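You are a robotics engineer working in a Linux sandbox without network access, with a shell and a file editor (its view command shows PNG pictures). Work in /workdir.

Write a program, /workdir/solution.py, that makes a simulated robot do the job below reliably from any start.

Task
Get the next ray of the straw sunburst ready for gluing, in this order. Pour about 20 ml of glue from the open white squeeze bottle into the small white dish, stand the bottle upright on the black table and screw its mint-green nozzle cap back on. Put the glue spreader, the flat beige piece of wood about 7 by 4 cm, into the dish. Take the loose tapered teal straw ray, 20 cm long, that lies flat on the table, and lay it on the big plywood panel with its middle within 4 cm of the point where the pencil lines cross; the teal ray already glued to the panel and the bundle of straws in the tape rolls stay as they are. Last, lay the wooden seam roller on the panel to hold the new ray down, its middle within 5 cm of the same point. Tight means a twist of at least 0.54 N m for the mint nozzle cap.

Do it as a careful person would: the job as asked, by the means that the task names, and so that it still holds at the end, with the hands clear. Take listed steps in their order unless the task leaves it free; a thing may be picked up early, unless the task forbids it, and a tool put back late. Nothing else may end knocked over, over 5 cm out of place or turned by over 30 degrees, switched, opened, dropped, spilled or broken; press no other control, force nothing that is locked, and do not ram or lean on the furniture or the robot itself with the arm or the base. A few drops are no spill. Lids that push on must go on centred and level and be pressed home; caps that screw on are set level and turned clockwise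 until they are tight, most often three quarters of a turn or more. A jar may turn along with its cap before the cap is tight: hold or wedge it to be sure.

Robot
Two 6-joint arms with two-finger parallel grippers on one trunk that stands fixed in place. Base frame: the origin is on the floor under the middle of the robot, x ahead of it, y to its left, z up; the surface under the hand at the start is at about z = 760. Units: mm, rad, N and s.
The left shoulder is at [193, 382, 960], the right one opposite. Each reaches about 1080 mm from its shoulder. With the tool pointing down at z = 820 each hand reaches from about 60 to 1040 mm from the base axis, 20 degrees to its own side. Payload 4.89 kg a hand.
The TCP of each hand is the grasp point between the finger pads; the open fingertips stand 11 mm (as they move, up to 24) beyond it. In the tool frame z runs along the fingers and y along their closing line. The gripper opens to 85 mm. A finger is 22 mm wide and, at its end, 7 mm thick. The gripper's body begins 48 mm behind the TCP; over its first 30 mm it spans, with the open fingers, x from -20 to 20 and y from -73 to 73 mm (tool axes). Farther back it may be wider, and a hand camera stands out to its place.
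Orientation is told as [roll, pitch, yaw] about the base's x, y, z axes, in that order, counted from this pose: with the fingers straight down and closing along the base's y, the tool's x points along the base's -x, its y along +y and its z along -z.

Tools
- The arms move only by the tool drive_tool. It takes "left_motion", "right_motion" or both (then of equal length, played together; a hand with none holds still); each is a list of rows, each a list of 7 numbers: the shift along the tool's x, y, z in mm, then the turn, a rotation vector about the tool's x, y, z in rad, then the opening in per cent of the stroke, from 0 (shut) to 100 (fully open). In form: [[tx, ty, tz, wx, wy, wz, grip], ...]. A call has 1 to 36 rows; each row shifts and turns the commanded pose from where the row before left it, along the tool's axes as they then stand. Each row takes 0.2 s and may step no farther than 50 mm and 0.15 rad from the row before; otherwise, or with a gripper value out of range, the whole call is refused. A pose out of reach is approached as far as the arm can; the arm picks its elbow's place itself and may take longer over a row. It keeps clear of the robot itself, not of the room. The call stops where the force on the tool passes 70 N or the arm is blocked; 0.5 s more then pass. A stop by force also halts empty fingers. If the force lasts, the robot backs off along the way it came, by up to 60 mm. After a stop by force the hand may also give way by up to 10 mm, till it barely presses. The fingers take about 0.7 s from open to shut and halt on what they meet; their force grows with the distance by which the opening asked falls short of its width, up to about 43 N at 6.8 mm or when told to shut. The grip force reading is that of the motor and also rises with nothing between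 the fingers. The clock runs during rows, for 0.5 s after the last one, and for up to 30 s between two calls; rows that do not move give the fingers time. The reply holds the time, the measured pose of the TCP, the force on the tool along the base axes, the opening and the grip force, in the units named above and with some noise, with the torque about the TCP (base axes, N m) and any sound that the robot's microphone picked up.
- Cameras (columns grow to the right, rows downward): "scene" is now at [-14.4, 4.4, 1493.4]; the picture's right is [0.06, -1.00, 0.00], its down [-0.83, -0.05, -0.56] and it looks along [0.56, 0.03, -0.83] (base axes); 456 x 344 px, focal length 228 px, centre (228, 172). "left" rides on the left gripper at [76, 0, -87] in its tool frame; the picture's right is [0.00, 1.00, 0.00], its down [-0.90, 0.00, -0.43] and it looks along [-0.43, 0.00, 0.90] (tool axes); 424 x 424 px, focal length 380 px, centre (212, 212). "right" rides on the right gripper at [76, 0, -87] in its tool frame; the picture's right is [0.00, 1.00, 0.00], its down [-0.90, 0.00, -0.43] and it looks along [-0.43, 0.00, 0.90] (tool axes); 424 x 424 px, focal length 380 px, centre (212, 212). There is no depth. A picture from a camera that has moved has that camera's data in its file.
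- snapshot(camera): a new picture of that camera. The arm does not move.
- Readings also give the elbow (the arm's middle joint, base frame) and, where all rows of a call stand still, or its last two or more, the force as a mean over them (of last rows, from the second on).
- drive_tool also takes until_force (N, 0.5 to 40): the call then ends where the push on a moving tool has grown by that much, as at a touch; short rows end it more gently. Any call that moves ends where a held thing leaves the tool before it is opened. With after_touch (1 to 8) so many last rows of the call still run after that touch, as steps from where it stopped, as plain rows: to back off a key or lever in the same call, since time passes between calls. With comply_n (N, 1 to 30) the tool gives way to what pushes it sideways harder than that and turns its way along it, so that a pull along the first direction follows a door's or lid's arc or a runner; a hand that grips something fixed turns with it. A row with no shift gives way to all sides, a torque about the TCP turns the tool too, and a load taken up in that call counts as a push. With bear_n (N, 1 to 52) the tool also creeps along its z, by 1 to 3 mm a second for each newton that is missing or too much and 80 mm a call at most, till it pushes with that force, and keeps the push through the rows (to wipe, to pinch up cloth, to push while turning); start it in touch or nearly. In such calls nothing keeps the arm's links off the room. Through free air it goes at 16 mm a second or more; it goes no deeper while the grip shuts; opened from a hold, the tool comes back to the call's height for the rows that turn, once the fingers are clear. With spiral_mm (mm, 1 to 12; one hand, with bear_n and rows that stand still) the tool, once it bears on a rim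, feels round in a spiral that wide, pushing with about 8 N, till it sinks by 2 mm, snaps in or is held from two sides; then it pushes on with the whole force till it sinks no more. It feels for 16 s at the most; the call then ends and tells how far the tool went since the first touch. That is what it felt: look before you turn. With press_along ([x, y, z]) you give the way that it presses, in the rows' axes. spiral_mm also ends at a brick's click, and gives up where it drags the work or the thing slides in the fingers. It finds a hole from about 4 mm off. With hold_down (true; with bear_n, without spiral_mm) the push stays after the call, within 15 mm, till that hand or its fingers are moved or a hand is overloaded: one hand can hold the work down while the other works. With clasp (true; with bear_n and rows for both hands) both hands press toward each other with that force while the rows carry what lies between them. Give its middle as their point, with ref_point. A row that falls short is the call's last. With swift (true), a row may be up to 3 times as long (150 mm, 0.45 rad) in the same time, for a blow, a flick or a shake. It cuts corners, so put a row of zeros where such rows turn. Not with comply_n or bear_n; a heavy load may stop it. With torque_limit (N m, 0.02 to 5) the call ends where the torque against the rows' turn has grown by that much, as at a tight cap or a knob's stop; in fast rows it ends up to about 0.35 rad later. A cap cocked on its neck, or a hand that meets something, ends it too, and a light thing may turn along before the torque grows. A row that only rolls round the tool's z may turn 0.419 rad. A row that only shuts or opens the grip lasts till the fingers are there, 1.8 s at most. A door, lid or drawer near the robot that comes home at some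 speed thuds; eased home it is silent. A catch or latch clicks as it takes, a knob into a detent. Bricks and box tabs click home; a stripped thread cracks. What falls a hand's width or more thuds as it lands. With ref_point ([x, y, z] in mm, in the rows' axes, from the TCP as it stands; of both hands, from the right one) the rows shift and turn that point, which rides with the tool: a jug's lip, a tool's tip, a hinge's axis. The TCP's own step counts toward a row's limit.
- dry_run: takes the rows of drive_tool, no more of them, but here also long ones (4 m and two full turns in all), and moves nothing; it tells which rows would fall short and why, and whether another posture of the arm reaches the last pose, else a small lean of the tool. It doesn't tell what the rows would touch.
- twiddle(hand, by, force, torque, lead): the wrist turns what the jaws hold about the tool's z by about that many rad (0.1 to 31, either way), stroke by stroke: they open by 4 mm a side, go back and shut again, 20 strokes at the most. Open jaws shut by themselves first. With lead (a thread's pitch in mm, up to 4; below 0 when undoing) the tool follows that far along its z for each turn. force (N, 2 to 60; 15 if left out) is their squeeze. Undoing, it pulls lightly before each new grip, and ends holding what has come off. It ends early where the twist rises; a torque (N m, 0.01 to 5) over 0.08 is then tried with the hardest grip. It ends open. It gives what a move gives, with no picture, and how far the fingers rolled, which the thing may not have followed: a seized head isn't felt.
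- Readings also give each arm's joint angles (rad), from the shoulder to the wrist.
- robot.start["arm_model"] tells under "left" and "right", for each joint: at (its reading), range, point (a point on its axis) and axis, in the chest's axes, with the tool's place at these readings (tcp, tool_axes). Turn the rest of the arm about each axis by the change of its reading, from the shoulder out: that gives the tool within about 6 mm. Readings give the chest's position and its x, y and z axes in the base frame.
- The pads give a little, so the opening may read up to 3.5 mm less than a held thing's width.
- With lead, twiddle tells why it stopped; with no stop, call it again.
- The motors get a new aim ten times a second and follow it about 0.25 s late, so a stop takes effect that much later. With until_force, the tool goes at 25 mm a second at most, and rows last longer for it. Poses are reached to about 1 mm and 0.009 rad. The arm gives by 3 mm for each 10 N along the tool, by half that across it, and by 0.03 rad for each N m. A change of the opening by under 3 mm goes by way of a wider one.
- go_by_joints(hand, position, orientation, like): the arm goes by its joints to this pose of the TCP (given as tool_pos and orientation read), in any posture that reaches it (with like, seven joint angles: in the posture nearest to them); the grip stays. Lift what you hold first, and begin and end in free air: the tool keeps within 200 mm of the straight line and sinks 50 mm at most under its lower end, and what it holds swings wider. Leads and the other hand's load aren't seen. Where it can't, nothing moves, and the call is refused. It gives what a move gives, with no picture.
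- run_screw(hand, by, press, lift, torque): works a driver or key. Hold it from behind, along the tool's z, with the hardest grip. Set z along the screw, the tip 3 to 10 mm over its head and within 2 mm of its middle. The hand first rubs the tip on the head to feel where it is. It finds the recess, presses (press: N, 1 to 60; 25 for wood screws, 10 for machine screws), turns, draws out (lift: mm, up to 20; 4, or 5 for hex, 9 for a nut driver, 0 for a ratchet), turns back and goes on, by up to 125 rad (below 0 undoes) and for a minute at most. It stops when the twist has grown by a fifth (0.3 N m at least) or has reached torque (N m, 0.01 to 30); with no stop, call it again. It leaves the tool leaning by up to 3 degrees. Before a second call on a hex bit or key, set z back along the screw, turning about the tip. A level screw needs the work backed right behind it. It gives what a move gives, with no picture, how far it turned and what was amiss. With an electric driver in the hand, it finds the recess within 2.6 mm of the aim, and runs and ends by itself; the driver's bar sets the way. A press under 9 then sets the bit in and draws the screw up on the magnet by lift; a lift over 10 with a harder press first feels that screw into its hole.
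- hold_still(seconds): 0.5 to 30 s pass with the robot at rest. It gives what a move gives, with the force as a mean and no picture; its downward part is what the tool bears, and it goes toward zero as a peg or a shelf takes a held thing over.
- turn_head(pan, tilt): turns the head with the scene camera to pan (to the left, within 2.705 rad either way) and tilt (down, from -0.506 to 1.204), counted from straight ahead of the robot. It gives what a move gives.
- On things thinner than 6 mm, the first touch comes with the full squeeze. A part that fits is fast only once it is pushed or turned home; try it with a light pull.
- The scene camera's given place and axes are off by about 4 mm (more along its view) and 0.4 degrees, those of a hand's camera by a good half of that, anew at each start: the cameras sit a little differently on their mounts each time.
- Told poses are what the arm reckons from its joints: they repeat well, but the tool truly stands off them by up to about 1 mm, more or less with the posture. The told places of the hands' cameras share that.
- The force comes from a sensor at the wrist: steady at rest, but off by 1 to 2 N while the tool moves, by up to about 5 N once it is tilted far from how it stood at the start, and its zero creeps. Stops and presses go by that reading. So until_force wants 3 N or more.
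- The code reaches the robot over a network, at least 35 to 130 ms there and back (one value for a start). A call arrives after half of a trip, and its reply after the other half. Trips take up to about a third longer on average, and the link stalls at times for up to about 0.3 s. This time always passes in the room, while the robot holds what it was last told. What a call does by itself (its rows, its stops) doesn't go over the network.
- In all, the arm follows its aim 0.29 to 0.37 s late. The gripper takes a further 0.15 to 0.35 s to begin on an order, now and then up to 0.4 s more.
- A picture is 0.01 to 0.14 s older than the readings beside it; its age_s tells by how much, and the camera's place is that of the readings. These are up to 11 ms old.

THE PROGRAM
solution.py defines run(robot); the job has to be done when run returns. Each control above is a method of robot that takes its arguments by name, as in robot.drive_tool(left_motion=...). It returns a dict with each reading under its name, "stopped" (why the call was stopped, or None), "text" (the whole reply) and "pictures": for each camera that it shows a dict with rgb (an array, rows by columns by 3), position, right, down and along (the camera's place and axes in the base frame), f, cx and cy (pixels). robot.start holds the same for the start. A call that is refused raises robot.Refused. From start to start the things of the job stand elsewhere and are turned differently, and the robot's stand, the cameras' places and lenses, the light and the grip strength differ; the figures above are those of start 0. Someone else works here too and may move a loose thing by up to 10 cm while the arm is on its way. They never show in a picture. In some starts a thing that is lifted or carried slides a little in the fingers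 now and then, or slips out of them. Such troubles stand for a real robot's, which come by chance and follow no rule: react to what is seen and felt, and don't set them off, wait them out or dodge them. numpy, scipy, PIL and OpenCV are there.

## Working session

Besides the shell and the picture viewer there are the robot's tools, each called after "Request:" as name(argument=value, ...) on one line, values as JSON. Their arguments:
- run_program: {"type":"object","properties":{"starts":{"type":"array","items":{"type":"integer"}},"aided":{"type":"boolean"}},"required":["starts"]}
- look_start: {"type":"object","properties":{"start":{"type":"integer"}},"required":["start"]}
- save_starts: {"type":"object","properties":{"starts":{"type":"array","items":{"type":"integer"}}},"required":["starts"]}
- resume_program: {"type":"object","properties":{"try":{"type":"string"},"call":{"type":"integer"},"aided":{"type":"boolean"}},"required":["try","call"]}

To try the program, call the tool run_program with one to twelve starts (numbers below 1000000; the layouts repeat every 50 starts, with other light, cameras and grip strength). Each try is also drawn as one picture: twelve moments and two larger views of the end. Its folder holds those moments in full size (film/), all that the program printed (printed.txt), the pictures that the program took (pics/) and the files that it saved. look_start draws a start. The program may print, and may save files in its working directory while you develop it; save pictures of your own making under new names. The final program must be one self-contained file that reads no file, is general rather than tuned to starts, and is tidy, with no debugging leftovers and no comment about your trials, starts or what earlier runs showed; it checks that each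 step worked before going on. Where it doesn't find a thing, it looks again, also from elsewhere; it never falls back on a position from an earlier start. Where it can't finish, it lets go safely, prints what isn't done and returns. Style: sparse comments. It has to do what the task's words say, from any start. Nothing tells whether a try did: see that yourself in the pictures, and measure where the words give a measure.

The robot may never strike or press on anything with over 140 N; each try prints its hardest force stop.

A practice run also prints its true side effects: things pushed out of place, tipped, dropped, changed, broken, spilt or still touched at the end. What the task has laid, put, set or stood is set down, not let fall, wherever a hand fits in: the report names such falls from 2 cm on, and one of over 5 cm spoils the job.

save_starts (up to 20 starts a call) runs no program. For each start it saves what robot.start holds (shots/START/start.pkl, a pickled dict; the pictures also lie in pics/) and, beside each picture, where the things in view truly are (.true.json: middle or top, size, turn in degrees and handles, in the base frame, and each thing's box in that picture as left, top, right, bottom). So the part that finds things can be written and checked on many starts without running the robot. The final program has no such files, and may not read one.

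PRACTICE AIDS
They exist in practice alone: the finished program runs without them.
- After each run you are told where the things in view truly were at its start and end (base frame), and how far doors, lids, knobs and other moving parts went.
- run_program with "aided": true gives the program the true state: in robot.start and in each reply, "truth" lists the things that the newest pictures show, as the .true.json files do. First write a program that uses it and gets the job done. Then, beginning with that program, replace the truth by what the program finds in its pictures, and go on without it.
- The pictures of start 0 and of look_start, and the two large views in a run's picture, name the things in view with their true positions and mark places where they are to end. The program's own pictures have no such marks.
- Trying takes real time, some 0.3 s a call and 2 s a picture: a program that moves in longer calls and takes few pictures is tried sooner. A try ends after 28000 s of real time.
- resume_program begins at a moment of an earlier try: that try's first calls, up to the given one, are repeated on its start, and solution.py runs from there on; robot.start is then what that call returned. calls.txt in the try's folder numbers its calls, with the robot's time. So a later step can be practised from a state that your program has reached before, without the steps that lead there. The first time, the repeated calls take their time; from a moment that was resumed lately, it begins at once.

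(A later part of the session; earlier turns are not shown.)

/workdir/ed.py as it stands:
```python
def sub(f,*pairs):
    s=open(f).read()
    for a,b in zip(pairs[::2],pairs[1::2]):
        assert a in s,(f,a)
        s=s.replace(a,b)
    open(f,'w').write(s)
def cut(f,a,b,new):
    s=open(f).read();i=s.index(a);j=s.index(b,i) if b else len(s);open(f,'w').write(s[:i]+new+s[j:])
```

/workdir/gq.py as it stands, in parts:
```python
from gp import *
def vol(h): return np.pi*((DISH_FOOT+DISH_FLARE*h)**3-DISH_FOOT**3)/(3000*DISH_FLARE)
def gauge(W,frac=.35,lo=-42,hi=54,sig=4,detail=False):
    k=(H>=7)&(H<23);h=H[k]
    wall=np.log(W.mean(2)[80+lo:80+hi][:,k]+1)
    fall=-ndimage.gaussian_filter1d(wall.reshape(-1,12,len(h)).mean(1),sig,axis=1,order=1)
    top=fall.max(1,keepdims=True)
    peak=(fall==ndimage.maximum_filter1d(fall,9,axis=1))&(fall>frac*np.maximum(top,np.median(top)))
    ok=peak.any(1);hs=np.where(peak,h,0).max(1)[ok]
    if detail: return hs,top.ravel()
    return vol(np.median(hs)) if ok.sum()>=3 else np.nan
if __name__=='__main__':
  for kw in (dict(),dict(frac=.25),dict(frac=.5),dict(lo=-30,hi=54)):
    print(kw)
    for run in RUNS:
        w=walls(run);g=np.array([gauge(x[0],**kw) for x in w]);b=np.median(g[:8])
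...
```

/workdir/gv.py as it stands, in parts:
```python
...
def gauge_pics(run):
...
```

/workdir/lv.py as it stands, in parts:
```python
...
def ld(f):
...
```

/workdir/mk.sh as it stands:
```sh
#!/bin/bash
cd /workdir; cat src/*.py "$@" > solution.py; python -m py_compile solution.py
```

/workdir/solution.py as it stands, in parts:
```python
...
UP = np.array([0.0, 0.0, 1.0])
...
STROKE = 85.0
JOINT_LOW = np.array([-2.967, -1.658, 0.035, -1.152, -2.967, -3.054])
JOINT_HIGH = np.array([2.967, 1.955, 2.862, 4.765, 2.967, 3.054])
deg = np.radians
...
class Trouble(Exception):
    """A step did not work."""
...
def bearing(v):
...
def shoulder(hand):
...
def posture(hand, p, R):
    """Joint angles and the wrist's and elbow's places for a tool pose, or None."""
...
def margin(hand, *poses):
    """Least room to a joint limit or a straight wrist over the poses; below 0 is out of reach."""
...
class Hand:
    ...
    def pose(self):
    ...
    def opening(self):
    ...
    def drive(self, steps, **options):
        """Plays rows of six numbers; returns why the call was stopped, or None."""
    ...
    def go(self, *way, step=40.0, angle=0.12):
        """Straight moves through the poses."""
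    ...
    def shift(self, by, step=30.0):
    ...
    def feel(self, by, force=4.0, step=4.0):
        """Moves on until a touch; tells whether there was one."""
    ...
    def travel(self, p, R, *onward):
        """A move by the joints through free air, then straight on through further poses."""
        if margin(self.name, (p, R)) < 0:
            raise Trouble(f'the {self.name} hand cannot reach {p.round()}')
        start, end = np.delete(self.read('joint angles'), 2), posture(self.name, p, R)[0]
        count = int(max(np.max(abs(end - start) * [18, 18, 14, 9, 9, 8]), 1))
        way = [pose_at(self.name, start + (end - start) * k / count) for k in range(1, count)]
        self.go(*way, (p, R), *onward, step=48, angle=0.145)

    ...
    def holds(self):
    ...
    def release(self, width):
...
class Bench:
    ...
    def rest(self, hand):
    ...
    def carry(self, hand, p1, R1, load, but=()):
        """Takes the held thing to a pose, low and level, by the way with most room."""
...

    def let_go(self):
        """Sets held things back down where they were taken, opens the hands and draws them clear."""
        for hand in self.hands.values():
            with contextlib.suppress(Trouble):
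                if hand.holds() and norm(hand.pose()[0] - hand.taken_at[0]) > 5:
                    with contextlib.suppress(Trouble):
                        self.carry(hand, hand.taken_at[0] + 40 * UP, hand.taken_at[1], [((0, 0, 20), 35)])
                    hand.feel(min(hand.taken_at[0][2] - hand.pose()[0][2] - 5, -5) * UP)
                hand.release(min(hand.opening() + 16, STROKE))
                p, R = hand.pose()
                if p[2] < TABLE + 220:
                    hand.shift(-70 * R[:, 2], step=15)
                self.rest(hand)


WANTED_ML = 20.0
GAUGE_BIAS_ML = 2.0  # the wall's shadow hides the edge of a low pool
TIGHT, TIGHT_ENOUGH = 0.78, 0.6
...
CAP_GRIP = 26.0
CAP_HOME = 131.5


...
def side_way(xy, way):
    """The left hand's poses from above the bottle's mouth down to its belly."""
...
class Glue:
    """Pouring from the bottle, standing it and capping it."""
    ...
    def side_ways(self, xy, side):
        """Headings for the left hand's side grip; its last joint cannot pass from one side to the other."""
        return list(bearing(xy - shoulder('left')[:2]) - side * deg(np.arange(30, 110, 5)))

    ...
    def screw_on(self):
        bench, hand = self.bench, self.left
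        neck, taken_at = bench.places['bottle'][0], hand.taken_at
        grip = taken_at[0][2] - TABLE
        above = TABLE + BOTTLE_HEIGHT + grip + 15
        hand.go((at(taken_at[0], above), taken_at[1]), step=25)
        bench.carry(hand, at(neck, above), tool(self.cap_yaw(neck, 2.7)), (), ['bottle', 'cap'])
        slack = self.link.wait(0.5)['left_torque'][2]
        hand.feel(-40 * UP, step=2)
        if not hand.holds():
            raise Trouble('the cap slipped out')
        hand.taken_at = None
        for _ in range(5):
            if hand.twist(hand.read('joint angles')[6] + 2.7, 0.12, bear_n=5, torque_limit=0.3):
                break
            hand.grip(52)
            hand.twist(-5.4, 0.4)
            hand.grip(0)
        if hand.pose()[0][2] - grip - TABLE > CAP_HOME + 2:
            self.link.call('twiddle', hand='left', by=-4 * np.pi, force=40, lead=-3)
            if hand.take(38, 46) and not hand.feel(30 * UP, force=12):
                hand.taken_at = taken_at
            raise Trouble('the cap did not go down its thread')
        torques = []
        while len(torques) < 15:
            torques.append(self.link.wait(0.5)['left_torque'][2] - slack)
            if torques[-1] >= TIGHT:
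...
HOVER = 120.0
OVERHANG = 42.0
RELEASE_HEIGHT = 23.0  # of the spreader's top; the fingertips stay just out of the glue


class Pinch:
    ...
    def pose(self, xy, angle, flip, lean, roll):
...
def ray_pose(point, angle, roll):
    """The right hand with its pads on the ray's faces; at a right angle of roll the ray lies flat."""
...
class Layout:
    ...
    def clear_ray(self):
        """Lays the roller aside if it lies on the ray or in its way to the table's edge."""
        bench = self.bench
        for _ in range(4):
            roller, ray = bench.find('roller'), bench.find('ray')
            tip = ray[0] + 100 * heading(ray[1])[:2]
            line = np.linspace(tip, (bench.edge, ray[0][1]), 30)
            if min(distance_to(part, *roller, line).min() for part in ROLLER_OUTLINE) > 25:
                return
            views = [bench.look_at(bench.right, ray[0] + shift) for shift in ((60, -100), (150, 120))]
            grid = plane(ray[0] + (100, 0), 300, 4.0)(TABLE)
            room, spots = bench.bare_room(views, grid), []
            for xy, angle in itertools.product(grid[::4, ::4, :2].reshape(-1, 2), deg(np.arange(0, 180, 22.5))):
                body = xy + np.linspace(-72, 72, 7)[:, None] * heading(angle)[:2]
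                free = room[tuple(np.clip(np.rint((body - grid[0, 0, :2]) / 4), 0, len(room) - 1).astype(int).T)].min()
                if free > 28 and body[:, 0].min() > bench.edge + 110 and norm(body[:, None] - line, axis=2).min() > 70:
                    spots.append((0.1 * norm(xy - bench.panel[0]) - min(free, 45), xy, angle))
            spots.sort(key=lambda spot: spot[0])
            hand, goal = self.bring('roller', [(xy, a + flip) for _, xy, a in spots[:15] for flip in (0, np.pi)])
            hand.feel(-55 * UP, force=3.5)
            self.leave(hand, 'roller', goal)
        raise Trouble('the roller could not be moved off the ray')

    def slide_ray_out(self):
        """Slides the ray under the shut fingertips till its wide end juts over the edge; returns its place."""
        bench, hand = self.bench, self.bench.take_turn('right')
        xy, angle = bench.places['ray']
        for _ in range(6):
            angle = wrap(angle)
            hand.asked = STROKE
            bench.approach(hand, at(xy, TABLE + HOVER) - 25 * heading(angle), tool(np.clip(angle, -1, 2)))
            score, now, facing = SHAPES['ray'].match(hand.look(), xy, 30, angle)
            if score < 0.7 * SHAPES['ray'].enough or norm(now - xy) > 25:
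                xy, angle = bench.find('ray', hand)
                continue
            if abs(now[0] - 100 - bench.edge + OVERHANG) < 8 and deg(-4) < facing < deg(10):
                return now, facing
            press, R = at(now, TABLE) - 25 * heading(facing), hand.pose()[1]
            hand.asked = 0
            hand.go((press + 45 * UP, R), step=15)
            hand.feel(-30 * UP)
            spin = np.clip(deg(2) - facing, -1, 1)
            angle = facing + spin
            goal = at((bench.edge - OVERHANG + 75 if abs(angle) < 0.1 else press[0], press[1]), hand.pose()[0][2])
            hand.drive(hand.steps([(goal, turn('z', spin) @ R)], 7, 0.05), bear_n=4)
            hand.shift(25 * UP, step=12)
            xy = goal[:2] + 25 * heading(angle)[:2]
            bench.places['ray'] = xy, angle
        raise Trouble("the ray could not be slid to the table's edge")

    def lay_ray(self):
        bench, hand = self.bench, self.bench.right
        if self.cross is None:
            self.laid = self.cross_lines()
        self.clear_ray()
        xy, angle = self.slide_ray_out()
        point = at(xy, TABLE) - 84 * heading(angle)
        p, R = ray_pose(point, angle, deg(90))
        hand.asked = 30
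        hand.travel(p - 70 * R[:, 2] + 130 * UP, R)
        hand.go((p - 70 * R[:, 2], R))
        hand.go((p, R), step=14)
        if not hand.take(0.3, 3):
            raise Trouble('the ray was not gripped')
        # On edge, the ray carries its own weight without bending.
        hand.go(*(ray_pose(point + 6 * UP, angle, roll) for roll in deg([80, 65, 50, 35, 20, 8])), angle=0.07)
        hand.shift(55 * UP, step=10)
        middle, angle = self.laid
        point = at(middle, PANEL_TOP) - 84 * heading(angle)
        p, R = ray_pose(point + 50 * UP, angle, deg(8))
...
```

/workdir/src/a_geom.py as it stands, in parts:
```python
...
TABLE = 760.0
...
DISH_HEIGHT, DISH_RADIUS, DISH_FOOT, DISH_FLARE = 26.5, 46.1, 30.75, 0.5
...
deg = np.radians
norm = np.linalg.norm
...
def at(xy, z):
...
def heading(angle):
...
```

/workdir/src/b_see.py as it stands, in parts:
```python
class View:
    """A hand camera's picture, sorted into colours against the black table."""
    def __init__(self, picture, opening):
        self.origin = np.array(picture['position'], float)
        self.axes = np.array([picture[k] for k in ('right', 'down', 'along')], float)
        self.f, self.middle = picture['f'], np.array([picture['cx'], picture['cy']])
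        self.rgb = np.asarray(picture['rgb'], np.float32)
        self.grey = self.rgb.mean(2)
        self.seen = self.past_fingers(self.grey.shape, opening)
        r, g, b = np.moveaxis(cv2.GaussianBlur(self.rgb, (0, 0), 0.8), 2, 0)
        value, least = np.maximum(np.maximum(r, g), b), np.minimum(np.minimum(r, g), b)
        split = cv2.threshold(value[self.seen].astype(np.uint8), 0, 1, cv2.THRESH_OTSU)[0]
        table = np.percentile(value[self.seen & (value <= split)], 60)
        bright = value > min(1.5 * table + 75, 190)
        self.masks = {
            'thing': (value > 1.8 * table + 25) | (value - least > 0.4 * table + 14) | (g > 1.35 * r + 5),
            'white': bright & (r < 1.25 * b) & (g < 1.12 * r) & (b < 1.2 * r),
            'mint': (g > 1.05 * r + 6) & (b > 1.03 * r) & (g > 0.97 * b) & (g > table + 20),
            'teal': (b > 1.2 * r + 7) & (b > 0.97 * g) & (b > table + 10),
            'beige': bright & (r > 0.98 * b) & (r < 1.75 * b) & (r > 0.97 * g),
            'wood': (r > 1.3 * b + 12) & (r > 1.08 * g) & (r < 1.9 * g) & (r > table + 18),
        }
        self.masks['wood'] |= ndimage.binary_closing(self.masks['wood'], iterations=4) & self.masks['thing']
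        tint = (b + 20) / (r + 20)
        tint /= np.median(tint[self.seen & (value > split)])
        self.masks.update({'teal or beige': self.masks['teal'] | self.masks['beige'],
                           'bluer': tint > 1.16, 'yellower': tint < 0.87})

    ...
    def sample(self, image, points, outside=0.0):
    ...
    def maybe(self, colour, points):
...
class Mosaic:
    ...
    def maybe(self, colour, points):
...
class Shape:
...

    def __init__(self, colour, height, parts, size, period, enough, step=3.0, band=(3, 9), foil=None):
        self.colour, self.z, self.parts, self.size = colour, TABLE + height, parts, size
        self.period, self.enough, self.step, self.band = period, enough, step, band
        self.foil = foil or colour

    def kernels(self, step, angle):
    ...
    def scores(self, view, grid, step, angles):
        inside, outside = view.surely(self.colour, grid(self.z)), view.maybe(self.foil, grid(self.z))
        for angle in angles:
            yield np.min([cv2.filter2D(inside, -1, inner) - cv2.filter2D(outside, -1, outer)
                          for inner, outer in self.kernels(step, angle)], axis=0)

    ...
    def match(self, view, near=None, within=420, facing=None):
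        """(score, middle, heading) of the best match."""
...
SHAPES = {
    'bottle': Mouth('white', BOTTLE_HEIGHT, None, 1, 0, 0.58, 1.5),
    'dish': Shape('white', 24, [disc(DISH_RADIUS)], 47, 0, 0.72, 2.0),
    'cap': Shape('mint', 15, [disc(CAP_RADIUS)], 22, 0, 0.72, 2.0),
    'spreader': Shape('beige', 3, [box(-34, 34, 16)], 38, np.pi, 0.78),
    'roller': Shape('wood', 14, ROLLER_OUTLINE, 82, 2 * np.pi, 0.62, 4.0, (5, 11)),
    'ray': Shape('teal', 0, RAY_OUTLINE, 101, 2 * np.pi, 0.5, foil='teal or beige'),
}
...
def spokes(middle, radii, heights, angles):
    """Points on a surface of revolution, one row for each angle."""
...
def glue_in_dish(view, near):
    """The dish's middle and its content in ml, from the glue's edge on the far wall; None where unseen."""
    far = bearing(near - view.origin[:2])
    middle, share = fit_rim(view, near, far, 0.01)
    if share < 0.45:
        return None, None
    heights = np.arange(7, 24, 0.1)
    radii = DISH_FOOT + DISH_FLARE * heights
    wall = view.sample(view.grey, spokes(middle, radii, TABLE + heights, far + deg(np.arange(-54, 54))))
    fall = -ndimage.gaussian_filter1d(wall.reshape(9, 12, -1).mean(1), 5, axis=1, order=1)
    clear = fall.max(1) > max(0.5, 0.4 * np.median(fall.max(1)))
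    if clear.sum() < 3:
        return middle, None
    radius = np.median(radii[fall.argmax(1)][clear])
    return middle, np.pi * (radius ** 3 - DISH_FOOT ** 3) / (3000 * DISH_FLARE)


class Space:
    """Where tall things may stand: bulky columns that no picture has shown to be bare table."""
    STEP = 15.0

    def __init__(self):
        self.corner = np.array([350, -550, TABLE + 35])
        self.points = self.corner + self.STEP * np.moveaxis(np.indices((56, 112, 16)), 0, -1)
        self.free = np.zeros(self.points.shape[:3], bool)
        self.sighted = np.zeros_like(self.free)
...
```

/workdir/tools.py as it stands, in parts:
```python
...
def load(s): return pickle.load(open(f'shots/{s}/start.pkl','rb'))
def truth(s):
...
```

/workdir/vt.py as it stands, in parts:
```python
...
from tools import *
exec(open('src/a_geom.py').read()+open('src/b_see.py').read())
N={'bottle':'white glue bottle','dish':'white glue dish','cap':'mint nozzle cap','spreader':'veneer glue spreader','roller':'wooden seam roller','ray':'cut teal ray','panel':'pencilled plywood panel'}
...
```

View /workdir/tmp.png

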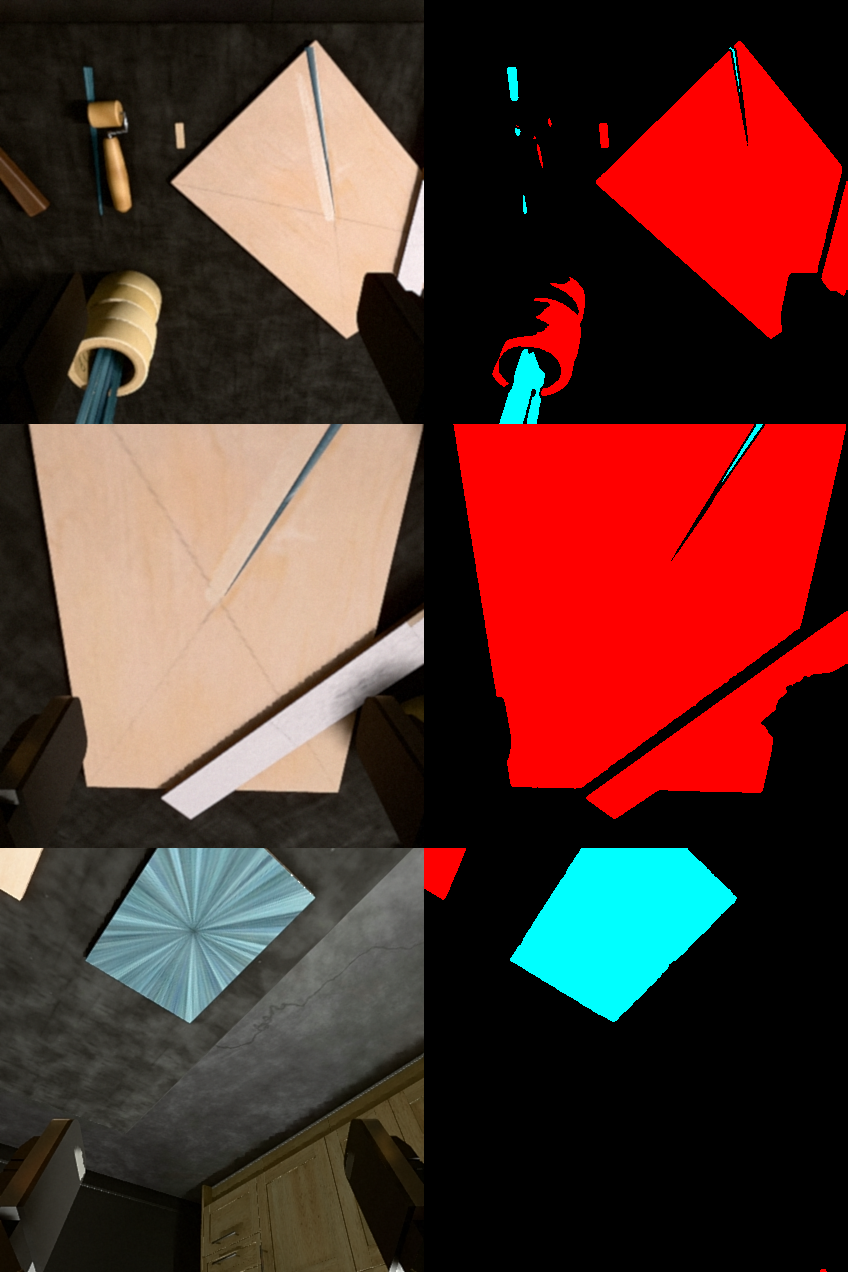

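```bash
cd /workdir; cat > rv2.py <<'EOF'
from lv import *
import glob
for f in ['023_start55/pics/002_right','023_start55/pics/295_right','021_start5/pics/002_right','021_start5/pics/004_right']:
    d=ld('runs/%s.png'%f);v=View(d,85)
    s,xy,a=SHAPES['ray'].match(v,np.array([550,-130.]),30)
    P=(at(xy,760)+np.linspace(-90,90,13)[:,None]*heading(a))[None]
    B=cv2.GaussianBlur(v.rgb,(0,0),.8)
    print(f,s);print(np.array([v.sample(B[...,k],P)[0] for k in range(3)]).round());print(' table',[np.median(v.sample(B[...,k],P-(0,35,0))) for k in range(3)])
EOF
python3 rv2.py; python3 - <<'EOF'
import sys;sys.path.insert(0,'/workdir')
from lv import *
R=[]
for s in range(50):
    st=load(s)
    for cam in('left','right'):
        v=View(st['pictures'][cam],85);val=v.rgb.max(2);m=v.seen&~v.masks['thing']
        c=np.median(v.rgb[m],0);R.append(c)
R=np.array(R);print('b/r',np.percentile(R[:,2]/R[:,0],[0,10,50,90,100]),'val',np.percentile(R.max(1),[0,10,50,90,100]))
EOF
```

```text
023_start55/pics/002_right 0.40874794
[[ 56.  61.  27. 185. 191.  17.   5.   8.   7.   9.  11.  23.  56.]
 [ 96. 100.  55. 140. 149.  44.  25.  27.  25.  28.  31.  46.  78.]
 [104. 108.  58.  82.  93.  50.  27.  29.  27.  28.  33.  51.  83.]]
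 table [np.float32(22.746536), np.float32(18.119146), np.float32(10.8902855)]
023_start55/pics/295_right 0.49325275
[[ 63.  63.  16.   2.  36.  13.   5.   9.  11.  10.  14.  28.  59.]
 [ 98. 100.  44.  20.  68.  39.  25.  32.  32.  31.  39.  52.  84.]
 [105. 107.  48.  20.  75.  43.  28.  33.  33.  33.  43.  57.  89.]]
 table [np.float32(23.13965), np.float32(17.965942), np.float32(11.458737)]
021_start5/pics/002_right 0.57287276
[[ 45.  44.  17. 163. 172.  14.  10.  12.  13.  13.  16.  21.  46.]
 [ 79.  80.  43. 118. 128.  41.  33.  34.  32.  31.  37.  40.  65.]
 [ 84.  85.  45.  65.  77.  45.  34.  35.  35.  32.  39.  44.  69.]]
 table [np.float32(14.551562), np.float32(10.997413), np.float32(6.289896)]
021_start5/pics/004_right 0.6553335
[[ 91.  90.  36.  15.  60.  42.  26.  31.  33.  31.  34.  43.  78.]
 [123. 121.  64.  37.  88.  65.  49.  53.  51.  51.  54.  63.  94.]
 [128. 127.  66.  39.  91.  69.  51.  55.  54.  53.  55.  66.  96.]]
 table [np.float32(29.035591), np.float32(25.541603), np.float32(20.010574)]
b/r [0.48 0.6  0.87 1.08 1.86] val [13.  17.9 33.  51.1 83. ]
```

```bash
cd /workdir; cat > e1.py <<'EOF'
from ed import *
B='src/b_see.py'
sub(B,"'teal': (b > 1.2 * r + 7) & (b > 0.97 * g) & (b > table + 10),","'teal': (b > 1.2 * r + 7) & (b > 0.97 * g) & ((b > table + 10) | (g > 1.5 * r + 8)),")
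sub(B,"step=3.0, band=(3, 9), foil=None):","step=3.0, band=(3, 9), foil=None, strict=1):")
sub(B,"        self.foil = foil or colour\n","        self.foil, self.strict = foil or colour, strict\n")
sub(B,"view.maybe(self.foil, grid(self.z))\n        for angle","self.strict * view.maybe(self.foil, grid(self.z))\n        for angle")
sub(B,"2 * np.pi, 0.5, foil='teal or beige'),","2 * np.pi, 0.5, foil='teal or beige', strict=2),")
cut(B,"    heights = np.arange(7, 24, 0.1)","class Space:",'''    heights = np.arange(7, 23, 0.1)
    radii = DISH_FOOT + DISH_FLARE * heights
    wall = view.sample(np.log1p(view.grey), spokes(middle, radii, TABLE + heights, far + deg(np.arange(-42, 54))))
    fall = -ndimage.gaussian_filter1d(wall.reshape(8, 12, -1).mean(1), 4, axis=1, order=1)
    # The topmost clear edge counts; a lower one is the border of the wall's shadow on the glue.
    least = np.maximum(0.35 * fall.max(1, keepdims=True), max(0.35 * np.median(fall.max(1)), 0.004))
    edges = (fall == ndimage.maximum_filter1d(fall, 9, axis=1)) & (fall > least)
    if edges.any(1).sum() < 3:
        return middle, None
    radius = np.median((edges * radii).max(1)[edges.any(1)])
    return middle, np.pi * (radius ** 3 - DISH_FOOT ** 3) / (3000 * DISH_FLARE)


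''')
EOF
cat ed.py; python3 e1.py; ./mk.sh; sed -n '/^def glue_in_dish/,/^class Space/p' src/b_see.py
cat > rv3.py <<'EOF'
from gv import *
import glob,re
RAY={0:(600,-80),55:(550,-130),5:(550,-130)}
def raypos(s):
    t=truth(s%50); t=t if isinstance(t,dict) else {x['name']:x for x in t}
    return np.array(t['cut teal ray']['centre'][:2])
for run in sorted(glob.glob('runs/02[1-3]_start*')):
    s=int(run.split('start')[1]);c=raypos(s);good=[];bad=[]
    fs=sorted(glob.glob(run+'/pics/*.png'));fs=[f for f in fs if 'scene' not in f]
    fs=fs[2:8]+[f for f in fs[-9:] if s==55]
    for f in fs:
        v=View(ld(f),85);sc,xy,a=SHAPES['ray'].match(v)
        (good if norm(xy-c)<25 else bad).append(round(float(sc),2))
    print(run,'true',good,'false max',max(bad),flush=True)
for run in ['runs/023_start55','runs/023_start63']:
    fs=gauge_pics(run);v=View(ld(fs[0]),85);near=SHAPES['dish'].match(v,(v.origin+v.axes[2]*(TABLE+30-v.origin[2])/v.axes[2,2])[:2],60)[1]
    print([round(glue_in_dish(View(ld(f),85),near)[1] or 0) for f in fs[15:]])
EOF
time python3 rv3.py
```

```text
def sub(f,*pairs):
    s=open(f).read()
    for a,b in zip(pairs[::2],pairs[1::2]):
        assert a in s,(f,a)
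        s=s.replace(a,b)
    open(f,'w').write(s)
def cut(f,a,b,new):
    s=open(f).read();i=s.index(a);j=s.index(b,i) if b else len(s);open(f,'w').write(s[:i]+new+s[j:])
def glue_in_dish(view, near):
    """The dish's middle and its content in ml, from the glue's edge on the far wall; None where unseen."""
    far = bearing(near - view.origin[:2])
    middle, share = fit_rim(view, near, far, 0.01)
    if share < 0.45:
        return None, None
    heights = np.arange(7, 23, 0.1)
    radii = DISH_FOOT + DISH_FLARE * heights
    wall = view.sample(np.log1p(view.grey), spokes(middle, radii, TABLE + heights, far + deg(np.arange(-42, 54))))
    fall = -ndimage.gaussian_filter1d(wall.reshape(8, 12, -1).mean(1), 4, axis=1, order=1)
    # The topmost clear edge counts; a lower one is the border of the wall's shadow on the glue.
    least = np.maximum(0.35 * fall.max(1, keepdims=True), max(0.35 * np.median(fall.max(1)), 0.004))
    edges = (fall == ndimage.maximum_filter1d(fall, 9, axis=1)) & (fall > least)
    if edges.any(1).sum() < 3:
        return middle, None
    radius = np.median((edges * radii).max(1)[edges.any(1)])
    return middle, np.pi * (radius ** 3 - DISH_FOOT ** 3) / (3000 * DISH_FLARE)


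class Space:
runs/021_start1 true [0.97, 0.91] false max 0.25
runs/021_start13 true [0.97, 0.96] false max 0.19
runs/021_start21 true [0.96, 0.93] false max 0.25
runs/021_start5 true [0.73, 0.76] false max 0.32
runs/022_start62 true [0.98, 0.94] false max 0.27
runs/022_start69 true [0.96, 0.93] false max 0.25
runs/022_start71 true [0.97, 0.92] false max 0.33
runs/022_start75 true [0.96, 0.76] false max 0.23
runs/023_start112 true [0.98, 0.84] false max 0.31
runs/023_start119 true [0.98, 0.97] false max 0.23
runs/023_start55 true [0.73, 0.76, 0.91, 0.91, 0.91, 0.89] false max 0.24
runs/023_start63 true [0.93] false max 0.73
[36, 36, 37, 37, 38, 39, 44, 44, 45, 47, 47, 48, 51, 52, 52, 56, 56, 59, 60, 62, 64, 64, 66, 67, 70, 71, 72, 67]
[36, 36, 37, 37, 38, 39, 44, 45, 45, 47, 48, 49, 49, 51, 52, 53, 54, 54, 55, 57, 57, 58, 59, 57, 57, 56, 57, 57, 62, 58]
real	3m37.041s
user	3m29.379s
sys	0m0.815s
```

```bash
cd /workdir; cat > e2.py <<'EOF'
from ed import *
A,C,D,E,F=['src/%s.py'%n for n in('a_geom','c_hand','d_bench','e_glue','f_flat')]
sub(A,"JOINT_HIGH = np.array([2.967, 1.955, 2.862, 4.765, 2.967, 3.054])",
 "JOINT_HIGH = np.array([2.967, 1.955, 2.862, 4.765, 2.6, 3.054])  # past 2.6, wide-open fingers meet the wrist")
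sub(C,"        if margin(self.name, (p, R)) < 0:\n","        if posture(self.name, p, R) is None:\n")
sub(E,"        return list(bearing(xy - shoulder('left')[:2]) - side * deg(np.arange(30, 110, 5)))",
      "        return list(bearing(xy - shoulder('left')[:2]) - side * deg(np.arange(30, 110 if side > 0 else 70, 5)))",
 "GAUGE_BIAS_ML = 2.0","GAUGE_BIAS_ML = 1.5",
 "CAP_HOME = 131.5\n","CAP_SEATED, CAP_HOME = 138.0, 131.5  # its lower rim over the table: on the thread's start, and screwed down\n")
cut(E,"        hand.feel(-40 * UP, step=2)\n","        hand.taken_at = None\n        for _ in range(5):",'''
        def rim():
            return hand.pose()[0][2] - grip - TABLE

        hand.feel(-40 * UP, step=2)
        if rim() > CAP_SEATED + 3:
            hand.drive(np.zeros((3, 6)), bear_n=6, spiral_mm=5)
        if not hand.holds() or rim() > CAP_SEATED + 3:
            hand.shift(25 * UP)
            raise Trouble('the cap did not go over the neck')
''')
sub(E,"        if hand.pose()[0][2] - grip - TABLE > CAP_HOME + 2:","        if rim() > CAP_HOME + 2:")
sub(F,"OVERHANG = 42.0\n","OVERHANG = 42.0\nEDGE_REACH = (-170.0, -95.0)  # the stretch of the table's edge where the right hand can lie flat\n",
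 "            if abs(now[0] - 100 - bench.edge + OVERHANG) < 8 and deg(-4) < facing < deg(10):\n",
 "            lane = np.clip(now[1], *EDGE_REACH)\n            if abs(now[0] - 100 - bench.edge + OVERHANG) < 8 and abs(now[1] - lane) < 15 and abs(facing) < deg(5):\n",
 "            spin = np.clip(deg(2) - facing, -1, 1)\n","            spin = np.clip(deg(1) - facing, -1, 1)\n",
 "            goal = at((bench.edge - OVERHANG + 75 if abs(angle) < 0.1 else press[0], press[1]), hand.pose()[0][2])\n",
 "            goal = at((bench.edge - OVERHANG + 75, lane) if abs(angle) < 0.1 else press, hand.pose()[0][2])\n",
 "        hand.travel(p - 70 * R[:, 2] + 130 * UP, R)\n        hand.go((p - 70 * R[:, 2], R))\n",
 "        hand.travel(p - 42 * R[:, 2] + 130 * UP, R)\n        hand.go((p - 42 * R[:, 2], R), step=25)\n",
 "np.linspace(tip, (bench.edge, ray[0][1]), 30)","np.linspace(tip, (bench.edge, np.clip(ray[0][1], *EDGE_REACH)), 30)")
cut(D,"    def let_go(self):",None,'''    def let_go(self):
        """Sets held things back down where they were taken, opens the hands and draws them clear."""
        for hand in self.hands.values():
            with contextlib.suppress(Trouble):
                if hand.holds() and norm(hand.pose()[0] - hand.taken_at[0]) > 5:
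                    p, R = hand.taken_at
                    with contextlib.suppress(Trouble):
                        self.carry(hand, p + 40 * UP, R, [((0, 0, 20), 35)])
                    hand.feel(min(p[2] - hand.pose()[0][2] - 5, -5) * UP)
                hand.release(min(hand.opening() + 16, STROKE))
                p, R = hand.pose()
                if p[2] < TABLE + 220:
                    hand.shift(-50 * R[:, 2], step=15)
            with contextlib.suppress(Trouble):
                self.rest(hand)
''')
EOF
python3 e2.py; ./mk.sh; python3 - <<'EOF'
from solution import *
np.set_printoptions(suppress=True,precision=2,linewidth=200)
# ray carry margins with the new limit
for x in (374,474):
  for y in (-80,-185):
    print(x,y,[round(margin('right',ray_pose(np.array([x,y,821.]),deg(a),deg(8))),2) for a in (-5,5)])
for xy in ((452,313),(552,213),(502,113)):
    xy=np.array(xy,float)
    print(xy,[round(margin('left',*side_way(xy,w)),2) for w in Glue.side_ways(None,xy,-1)])
xy=np.array([565,805.]);print([round(margin('left',*side_way(xy,w)),2) for w in Glue.side_ways(None,xy,-1)])
EOF
./mk.sh dev.py
```

```text
374 -80 [np.float64(0.57), np.float64(0.52)]
374 -185 [np.float64(0.33), np.float64(0.29)]
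474 -80 [np.float64(0.71), np.float64(0.69)]
474 -185 [np.float64(0.52), np.float64(0.48)]
[452. 313.] [np.float64(-0.09), np.float64(0.08), np.float64(0.13), np.float64(0.18), np.float64(0.12), np.float64(0.05), np.float64(-0.0), np.float64(-0.04)]
[552. 213.] [np.float64(0.13), np.float64(0.21), np.float64(0.3), np.float64(0.25), np.float64(0.17), np.float64(0.09), np.float64(0.03), np.float64(-0.01)]
[502. 113.] [np.float64(0.13), np.float64(0.21), np.float64(0.3), np.float64(0.26), np.float64(0.17), np.float64(0.1), np.float64(0.04), np.float64(-0.01)]
[np.float64(0.14), np.float64(0.22), np.float64(0.29), np.float64(0.28), np.float64(0.19), np.float64(0.12), np.float64(0.05), np.float64(0.01)]
```

Request:
run_program(starts=[162,105,81,72], aided=true)

```text
start 162: the program ran to its end; ended at 323 s after 105 calls; force stops 0; side effects: none; picture: runs/027_start162/film.png
truly, at the start (base frame, mm): white glue bottle middle [565.0, 805.0, 833.0], turned 20.0 degrees; white glue dish middle [659.0, 629.0, 774.0], turned 98.0 degrees; black work table top [710.0, 250.0, 760.0], turned 90.0 degrees; veneer glue spreader middle [765.0, 610.0, 762.0], turned 129.0 degrees; cut teal ray middle [550.0, -80.0, 760.0], its own corners [[650.0, -84.0, 760.0], [450.0, -71.0, 760.0], [450.0, -80.0, 760.0], [650.0, -85.0, 760.0]], 100% lying open; pencilled plywood panel middle [649.0, 249.0, 765.0], turned 135.0 degrees; wooden seam roller middle [730.0, 59.0, 773.0], turned 135.0 degrees; veneer slip middle [534.0, 34.0, 760.0], turned 92.0 degrees; seam roller wheel middle [688.0, 8.0, 775.0], turned to -1.4 degrees (shut 0.0, open 360.0); masking tape roll middle [800.0, -60.0, 886.0], turned 70.0 degrees; long teal straw middle [827.0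, -50.0, 884.0], its own corners [[773.0, -42.0, 760.0], [894.0, -67.0, 1001.0], [894.0, -59.0, 1001.0], [773.0, -34.0, 761.0]], 82% lying open; masking tape roll middle [801.0, -58.0, 850.0], turned -30.0 degrees; long teal straw middle [825.0, -82.0, 889.0], its own corners [[764.0, -70.0, 761.0], [899.0, -109.0, 1008.0], [902.0, -101.0, 1008.0], [767.0, -62.0, 760.0]], 91% lying open; long teal straw middle [834.0, -63.0, 892.0], its own corners [[764.0, -51.0, 760.0], [922.0, -87.0, 1011.0], [924.0, -79.0, 1011.0], [766.0, -43.0, 760.0]], 93% lying open; small hammer middle [554.0, -205.0, 771.0], turned 28.0 degrees; long teal straw middle [841.0, -75.0, 896.0], its own corners [[763.0, -60.0, 760.0], [947.0, -107.0, 1009.0], [950.0, -99.0, 1009.0], [765.0, -52.0, 760.0]], 100% lying open
truly, at the end (base frame, mm): white glue bottle middle [573.0, 802.0, 833.0], turned 18.0 degrees; white glue dish middle [659.0, 629.0, 774.0], turned 98.0 degrees; black work table top [710.0, 250.0, 760.0], turned 90.0 degrees; veneer glue spreader middle [765.0, 610.0, 762.0], turned 129.0 degrees; cut teal ray middle [550.0, -80.0, 760.0], its own corners [[650.0, -84.0, 760.0], [450.0, -71.0, 760.0], [450.0, -80.0, 760.0], [650.0, -85.0, 760.0]], 100% lying open; pencilled plywood panel middle [649.0, 249.0, 765.0], turned 135.0 degrees; wooden seam roller middle [730.0, 59.0, 773.0], turned 135.0 degrees; mint nozzle cap middle [460.0, 470.0, 786.0], turned 90.0 degrees; masking tape roll middle [606.0, 490.0, 814.0], turned -70.0 degrees; masking tape roll middle [606.0, 489.0, 778.0], turned 160.0 degrees
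truly, parts that move: seam roller wheel turns from 0 (shut) to 360 (open) degrees: -1.4 at the start, -1.4 to -1.4 on the way, -1.4 at the end; press hand wheel turns from 0 (shut) to 2088 (open) degrees: 0 at the start, 0 to 0 on the way, 0 at the end; press platen slides from 0 (shut) to 58 (open) mm: 0 at the start, 0 to 0 on the way, 0 at the end
Trouble: the bottle did not come down on the bare table.
Trouble: the bottle did not come down on the bare table.
Trouble: the bottle did not come down on the bare table.
Trouble: the bottle did not come down on the bare table.
Not done: pour the glue and stand the bottle; screw the cap on; put the spreader in the dish; lay the ray; lay the roller on the ray.

start 105: the program ran to its end; ended at 484 s after 272 calls; force stops 0; side effects: none; picture: runs/027_start105/film.png
truly, at the start (base frame, mm): white glue bottle middle [570.0, 591.0, 833.0], turned 148.0 degrees; white glue dish middle [716.0, 618.0, 774.0], turned 113.0 degrees; black work table top [710.0, 200.0, 760.0], turned 90.0 degrees; veneer glue spreader middle [732.0, 489.0, 762.0], turned -108.0 degrees; cut teal ray middle [550.0, -130.0, 760.0], its own corners [[650.0, -134.0, 760.0], [450.0, -121.0, 760.0], [450.0, -130.0, 760.0], [650.0, -135.0, 760.0]], 100% lying open; pencilled plywood panel middle [649.0, 199.0, 765.0], turned 135.0 degrees; wooden seam roller middle [569.0, -96.0, 773.0], turned 93.0 degrees; mint nozzle cap middle [460.0, 420.0, 786.0], turned 90.0 degrees; masking tape roll middle [606.0, 440.0, 814.0], turned -70.0 degrees; veneer slip middle [534.0, -16.0, 760.0], turned 92.0 degrees; straw sliver middle [604.0, 439.0, 787.0], its own corners [[624.0, 406.0, 760.0], [582.0, 468.0, 817.0],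 [585.0, 470.0, 817.0], [627.0, 408.0, 760.0]], 100% lying open; masking tape roll middle [606.0, 439.0, 778.0], turned 160.0 degrees; seam roller wheel middle [503.0, -106.0, 775.0], turned to -1.4 degrees (shut 0.0, open 360.0); red glue brush middle [520.0, 675.0, 764.0], turned 6.0 degrees; straw sliver middle [625.0, 446.0, 761.0], its own corners [[637.0, 424.0, 760.0], [619.0, 470.0, 760.0], [614.0, 468.0, 760.0], [631.0, 422.0, 760.0]], 100% lying open; white straightedge middle [622.0, 330.0, 773.0], turned 90.0 degrees
truly, at the end (base frame, mm): white glue bottle middle [451.0, 265.0, 833.0], turned 65.0 degrees; white glue dish middle [716.0, 618.0, 774.0], turned 113.0 degrees; black work table top [710.0, 200.0, 760.0], turned 90.0 degrees; veneer glue spreader middle [716.0, 618.0, 776.0], turned -179.0 degrees; cut teal ray middle [656.0, 197.0, 769.0], its own corners [[723.0, 271.0, 769.0], [585.0, 126.0, 769.0], [592.0, 120.0, 769.0], [724.0, 270.0, 769.0]], 100% lying open; pencilled plywood panel middle [649.0, 199.0, 765.0], turned 135.0 degrees; wooden seam roller middle [657.0, 188.0, 783.0], turned -43.0 degrees; mint nozzle cap middle [451.0, 265.0, 919.0], turned 0.0 degrees; seam roller wheel middle [697.0, 241.0, 784.0], turned to -5.9 degrees (shut 0.0, open 360.0); white straightedge middle [622.0, 330.0, 773.0], turned 90.0 degrees; masking tape roll middle [606.0, 440.0, 814.0], turned -70.0 degrees; masking tape roll middle [606.0, 439.0, 778.0], turned 160.0 degrees; masking tape roll middle [800.0, -110.0, 886.0], turned 70.0 degrees; long teal straw middle [827.0, -100.0, 884.0], its own corners [[773.0, -92.0, 760.0], [894.0, -117.0, 1001.0], [894.0, -109.0, 1001.0], [773.0, -84.0, 761.0]], 82% lying open; masking tape roll middle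 [801.0, -108.0, 850.0], turned -30.0 degrees; long teal straw middle [834.0, -113.0, 892.0], its own corners [[764.0, -101.0, 760.0], [922.0, -137.0, 1011.0], [924.0, -129.0, 1011.0], [766.0, -93.0, 760.0]], 93% lying open
truly, parts that move: seam roller wheel turns from 0 (shut) to 360 (open) degrees: -1.4 at the start, -6.5 to -1.4 on the way, -5.9 at the end; press platen slides from 0 (shut) to 58 (open) mm: 0 at the start, 0 to 0 on the way, 0 at the end; press hand wheel turns from 0 (shut) to 2088 (open) degrees: 0 at the start, 0 to 0 on the way, 0 at the end
All done.

start 81: the program ran to its end; ended at 444 s after 249 calls; force stops 0; side effects: none; picture: runs/027_start81/film.png
truly, at the start (base frame, mm): white glue bottle middle [459.0, 531.0, 833.0], turned -23.0 degrees; white glue dish middle [640.0, 533.0, 774.0], turned -8.0 degrees; black work table top [710.0, 150.0, 760.0], turned 90.0 degrees; veneer glue spreader middle [779.0, 508.0, 762.0], turned 131.0 degrees; cut teal ray middle [550.0, -180.0, 760.0], its own corners [[650.0, -184.0, 760.0], [450.0, -171.0, 760.0], [450.0, -180.0, 760.0], [650.0, -185.0, 760.0]], 100% lying open; pencilled plywood panel middle [649.0, 149.0, 765.0], turned 135.0 degrees; wooden seam roller middle [602.0, -134.0, 773.0], turned -85.0 degrees; veneer slip middle [534.0, -66.0, 760.0], turned 92.0 degrees; red glue brush middle [520.0, 625.0, 764.0], turned 6.0 degrees; seam roller wheel middle [668.0, -122.0, 775.0], turned to -1.4 degrees (shut 0.0, open 360.0); masking tape roll middle [606.0, 390.0, 814.0], turned -70.0 degrees; press platen middle [535.0, 885.0, 858.0], slid to 0.0 (shut 0.0, open 58.0); mint nozzle cap middle [460.0, 370.0, 786.0], turned 90.0 degrees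; masking tape roll middle [800.0, -160.0, 886.0], turned 70.0 degrees; straw sliver middle [604.0, 389.0, 787.0], its own corners [[624.0, 356.0, 760.0], [582.0, 418.0, 817.0], [585.0, 420.0, 817.0], [627.0, 358.0, 760.0]], 100% lying open; masking tape roll middle [606.0, 389.0, 778.0], turned 160.0 degrees
truly, at the end (base frame, mm): white glue bottle middle [452.0, 212.0, 833.0], turned -86.0 degrees; white glue dish middle [640.0, 533.0, 774.0], turned -8.0 degrees; black work table top [710.0, 150.0, 760.0], turned 90.0 degrees; veneer glue spreader middle [640.0, 534.0, 775.0], turned 0.0 degrees; cut teal ray middle [661.0, 138.0, 769.0], its own corners [[729.0, 212.0, 769.0], [598.0, 61.0, 769.0], [591.0, 67.0, 769.0], [728.0, 213.0, 769.0]], 100% lying open; pencilled plywood panel middle [649.0, 149.0, 765.0], turned 135.0 degrees; wooden seam roller middle [666.0, 131.0, 783.0], turned -41.0 degrees; mint nozzle cap middle [452.0, 212.0, 919.0], turned -8.0 degrees; seam roller wheel middle [705.0, 185.0, 784.0], turned to -2.7 degrees (shut 0.0, open 360.0); white straightedge middle [622.0, 280.0, 773.0], turned 90.0 degrees; masking tape roll middle [606.0, 390.0, 814.0], turned -70.0 degrees; masking tape roll middle [606.0, 389.0, 778.0], turned 160.0 degrees; masking tape roll middle [800.0, -160.0, 886.0], turned 70.0 degrees; long teal straw middle [827.0, -150.0, 884.0], its own corners [[773.0, -142.0, 760.0], [894.0, -167.0, 1001.0], [894.0, -159.0, 1001.0], [773.0, -134.0, 761.0]], 82% lying open; masking tape roll middle [801.0, -158.0, 850.0], turned -30.0 degrees; long teal straw middle [834.0, -163.0, 892.0], its own corners [[764.0, -151.0, 760.0], [922.0, -187.0, 1011.0], [924.0, -179.0, 1011.0], [766.0, -143.0, 760.0]], 93% lying open
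truly, parts that move: seam roller wheel turns from 0 (shut) to 360 (open) degrees: -1.4 at the start, -2.8 to -1.4 on the way, -2.7 at the end; press platen slides from 0 (shut) to 58 (open) mm: 0 at the start, 0 to 0 on the way, 0 at the end; press hand wheel turns from 0 (shut) to 2088 (open) degrees: 0 at the start, 0 to 0 on the way, 0 at the end
All done.

start 72: the program ran to its end; ended at 504 s after 259 calls; force stops 0; side effects: none; picture: runs/027_start72/film.png
truly, at the start (base frame, mm): white glue bottle middle [559.0, 517.0, 833.0], turned -152.0 degrees; white glue dish middle [780.0, 537.0, 774.0], turned 97.0 degrees; black work table top [760.0, 150.0, 760.0], turned 90.0 degrees; veneer glue spreader middle [810.0, 430.0, 762.0], turned 90.0 degrees; cut teal ray middle [600.0, -180.0, 760.0], its own corners [[700.0, -184.0, 760.0], [500.0, -171.0, 760.0], [500.0, -180.0, 760.0], [700.0, -185.0, 760.0]], 100% lying open; pencilled plywood panel middle [699.0, 149.0, 765.0], turned 135.0 degrees; wooden seam roller middle [986.0, -1.0, 773.0], turned 19.0 degrees; veneer slip middle [584.0, -66.0, 760.0], turned 92.0 degrees; red glue brush middle [570.0, 625.0, 764.0], turned 6.0 degrees; mint nozzle cap middle [510.0, 370.0, 786.0], turned 90.0 degrees; masking tape roll middle [656.0, 390.0, 814.0], turned -70.0 degrees; press hand wheel middle [591.0, 885.0, 1016.0], turned to 0.0 degrees (shut 0.0, open 2088.0); masking tape roll middle [656.0, 389.0, 778.0], turned 160.0 degrees; masking tape roll middle [850.0, -160.0, 886.0], turned 70.0 degrees; long teal straw middle [877.0, -150.0, 884.0], its own corners [[823.0, -142.0, 760.0], [944.0, -167.0, 1001.0], [944.0, -159.0, 1001.0], [823.0, -134.0, 761.0]],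 82% lying open; masking tape roll middle [851.0, -158.0, 850.0], turned -30.0 degrees
truly, at the end (base frame, mm): white glue bottle middle [504.0, 214.0, 833.0], turned 135.0 degrees; white glue dish middle [780.0, 537.0, 774.0], turned 97.0 degrees; black work table top [760.0, 150.0, 760.0], turned 90.0 degrees; veneer glue spreader middle [779.0, 537.0, 776.0], turned 0.0 degrees; cut teal ray middle [684.0, 163.0, 769.0], its own corners [[746.0, 241.0, 769.0], [618.0, 88.0, 769.0], [625.0, 82.0, 769.0], [747.0, 240.0, 769.0]], 100% lying open; pencilled plywood panel middle [699.0, 149.0, 765.0], turned 135.0 degrees; wooden seam roller middle [688.0, 158.0, 783.0], turned -40.0 degrees; mint nozzle cap middle [504.0, 214.0, 919.0], turned -4.0 degrees; seam roller wheel middle [726.0, 213.0, 784.0], turned to -2.6 degrees (shut 0.0, open 360.0); white straightedge middle [672.0, 280.0, 773.0], turned 90.0 degrees; masking tape roll middle [656.0, 390.0, 814.0], turned -70.0 degrees; masking tape roll middle [656.0, 389.0, 778.0], turned 160.0 degrees; masking tape roll middle [850.0, -160.0, 886.0], turned 70.0 degrees; long teal straw middle [877.0, -150.0, 884.0], its own corners [[823.0, -142.0, 760.0], [944.0, -167.0, 1001.0], [944.0, -159.0, 1001.0], [823.0, -134.0, 761.0]], 82% lying open; masking tape roll middle [851.0, -158.0, 850.0], turned -30.0 degrees; long teal straw middle [884.0, -163.0, 892.0], its own corners [[814.0, -151.0, 760.0], [972.0, -187.0, 1011.0], [974.0, -179.0, 1011.0], [816.0, -143.0, 760.0]], 93% lying open
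truly, parts that move: press hand wheel turns from 0 (shut) to 2088 (open) degrees: 0 at the start, 0 to 0 on the way, 0 at the end; press platen slides from 0 (shut) to 58 (open) mm: 0 at the start, 0 to 0 on the way, 0 at the end; seam roller wheel turns from 0 (shut) to 360 (open) degrees: -1.4 at the start, -2.6 to -1.4 on the way, -2.6 at the end
All done.
```

```bash
cd /workdir; cut -c1-170 runs/027_start162/log.txt | head -42; ./mk.sh; python3 lvall.py runs/027_start105 runs/027_start81 runs/027_start72; grep -h -E "^[0-9. ]{30,}|truth cap.* 93[0-9]\.\]|STOP" runs/027_start{105,81,72}/log.txt | cut -c1-250
```

```text
   match 0.92 [654.33 247.67] 45
  [16 t62] right.feel [] -> False [376.9 -22.9 771.6] 0.0
  [17 t64] right.feel [] -> True [389.1 -22.8 771.8] 0.0
   match dish 0.97 [664.71 626.93] 0
   match bottle 0.99 [569.38 803.43] 0
   plan reach the bottle 1.43 cost 79
   match bottle 1.00 [562.88 801.93] 0
  [29 t91] left.grip [0] -> 70.3 [565.  801.1 801.9] 70.3
   [30] truth bottle [566. 805. 863.] 20.0 0 off [ -1.  -4. -32.]
   plan stand the bottle 0.516 cost 22
   plan carry it (-0.913 0 35) cost 35
   [34] truth bottle [455. 313. 869.] -32.0 0 off [ -3.  -2. -31.]
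   [35] truth bottle [456. 313. 834.] -32.0 0 off [ -4.  -2. -31.]
  [35 t115] left.feel [] -> False [452.5 310.8 803.1] 70.3
Trouble: the bottle did not come down on the bare table.
   plan carry it (0.907 -180 70) cost 285
   [36] truth bottle [567. 804. 871.] 20.0 0 off [ -1.  -4. -31.]
   [37] truth bottle [567. 804. 833.] 20.0 0 off [ -1.  -4. -31.]
  [37 t125] left.feel [] -> True [565.8 800.  801.8] 70.3
  [38 t126] left.grip [85.0] -> 85.3 [565.8 800.  801.8] 85.3
  [42 t136] right.grip [85.0] -> 85.3 [ 348.7 -479.9 1140.1] 85.3
   match dish 0.98 [664.71 626.93] 0
   match bottle 1.00 [569.88 802.93] 0
   plan reach the bottle 1.43 cost 81
   match bottle 1.00 [564.38 800.93] 0
  [50 t153] left.grip [0] -> 70.3 [567.4 800.1 801.9] 70.3
   [51] truth bottle [568. 803. 863.] 19.0 0 off [ -0.  -3. -31.]
   plan stand the bottle 0.516 cost 22
   plan carry it (-0.911 0 35) cost 42
   [55] truth bottle [453. 312. 867.] -33.0 1 off [ -4.  -1. -31.]
   [56] truth bottle [453. 313. 837.] -33.0 1 off [ -3.  -2. -31.]
  [56 t177] left.feel [] -> False [449.8 311.3 805.8] 70.3
Trouble: the bottle did not come down on the bare table.
   plan carry it (0.912 -180 70) cost 281
   [57] truth bottle [568. 804. 872.] 19.0 0 off [ -0.  -4. -31.]
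   [58] truth bottle [569. 804. 833.] 19.0 0 off [ -1.  -4. -31.]
  [58 t187] left.feel [] -> True [568.1 799.9 801.9] 70.3
  [59 t188] left.grip [85.0] -> 84.8 [568.1 799.9 801.9] 84.8
  [63 t198] right.grip [85.0] -> 85.3 [ 350.9 -480.9 1138.4] 85.3
   match dish 0.98 [664.71 626.93] 0
   match bottle 0.99 [572.88 802.93] 0
   plan reach the bottle 1.43 cost 78
runs/027_start105/pics/223_left.png h 16.50 16.55 mid 16.65 ml 22.4 22.6 mid 23.1
runs/027_start81/pics/224_left.png h 9.50 16.27 mid 16.12 ml -8.1 21.3 mid 20.6
runs/027_start72/pics/231_left.png h 16.35 16.50 mid 16.55 ml 21.7 22.4 mid 22.6
37.0 36.6 36.6 37.0 36.8 36.8 37.0 36.6 37.0 36.8 36.6 36.6 36.6 36.6 36.6 37.4 37.6 37.8 29.3 33.0 36.4 36.4 36.8 37.6 38.3 39.5 43.3 44.5 48.7 49.1 49.1 49.5 51.5 53.1 53.1 54.5 55.6 57.9    [113] truth bottle [640. 655. 845.] -170.0 76 off [-28.  
   [155] STOP stopped in row 20 (left hand): the torque grew by the amount asked; the commanded pose is now the measured one
36.8 36.6 37.0 36.6 36.6 36.6 36.6 36.6 36.6 36.6 36.6 36.6 36.6 37.0 36.6 37.4 27.4 30.8 31.8 33.0 36.8 37.2 37.6 37.8 38.7 40.3 42.8 43.5 46.3 48.7 48.2 49.3 49.5 51.8 52.9 53.8 54.0 54.7 55.2 55.6 58.2    [119] truth bottle [566. 569. 848.] 40.0 7
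   [155] truth cap [453. 213. 932.] 73.0 0 off [-0.  1. -0.] [  -3.   -4. -128.]
   [156] STOP stopped in row 3 (left hand): it sank and bears again, or is held from two sides; the commanded pose is now the measured one
   [162] STOP stopped in row 20 (left hand): the torque grew by the amount asked; the commanded pose is now the measured one
37.0 37.0 37.0 36.8 37.0 37.0 36.8 37.0 37.0 37.0 37.0 37.0 37.0 36.6 37.0 37.6 38.5 39.3 32.8 35.6 38.5 37.8 38.5 39.1 42.2 45.0 48.0 49.3 49.3 49.8 51.1 52.2 54.3 55.2 55.6 58.9    [109] truth bottle [700. 557. 848.] -110.0 76 off [-29.   8.  -6.] 
   [144] truth cap [504. 215. 932.] 76.0 0 off [ 0.  0. -0.] [  -4.   -6. -128.]
   [145] STOP stopped in row 3 (left hand): it sank and bears again, or is held from two sides; the commanded pose is now the measured one
   [151] STOP stopped in row 20 (left hand): the torque grew by the amount asked; the commanded pose is now the measured one
```

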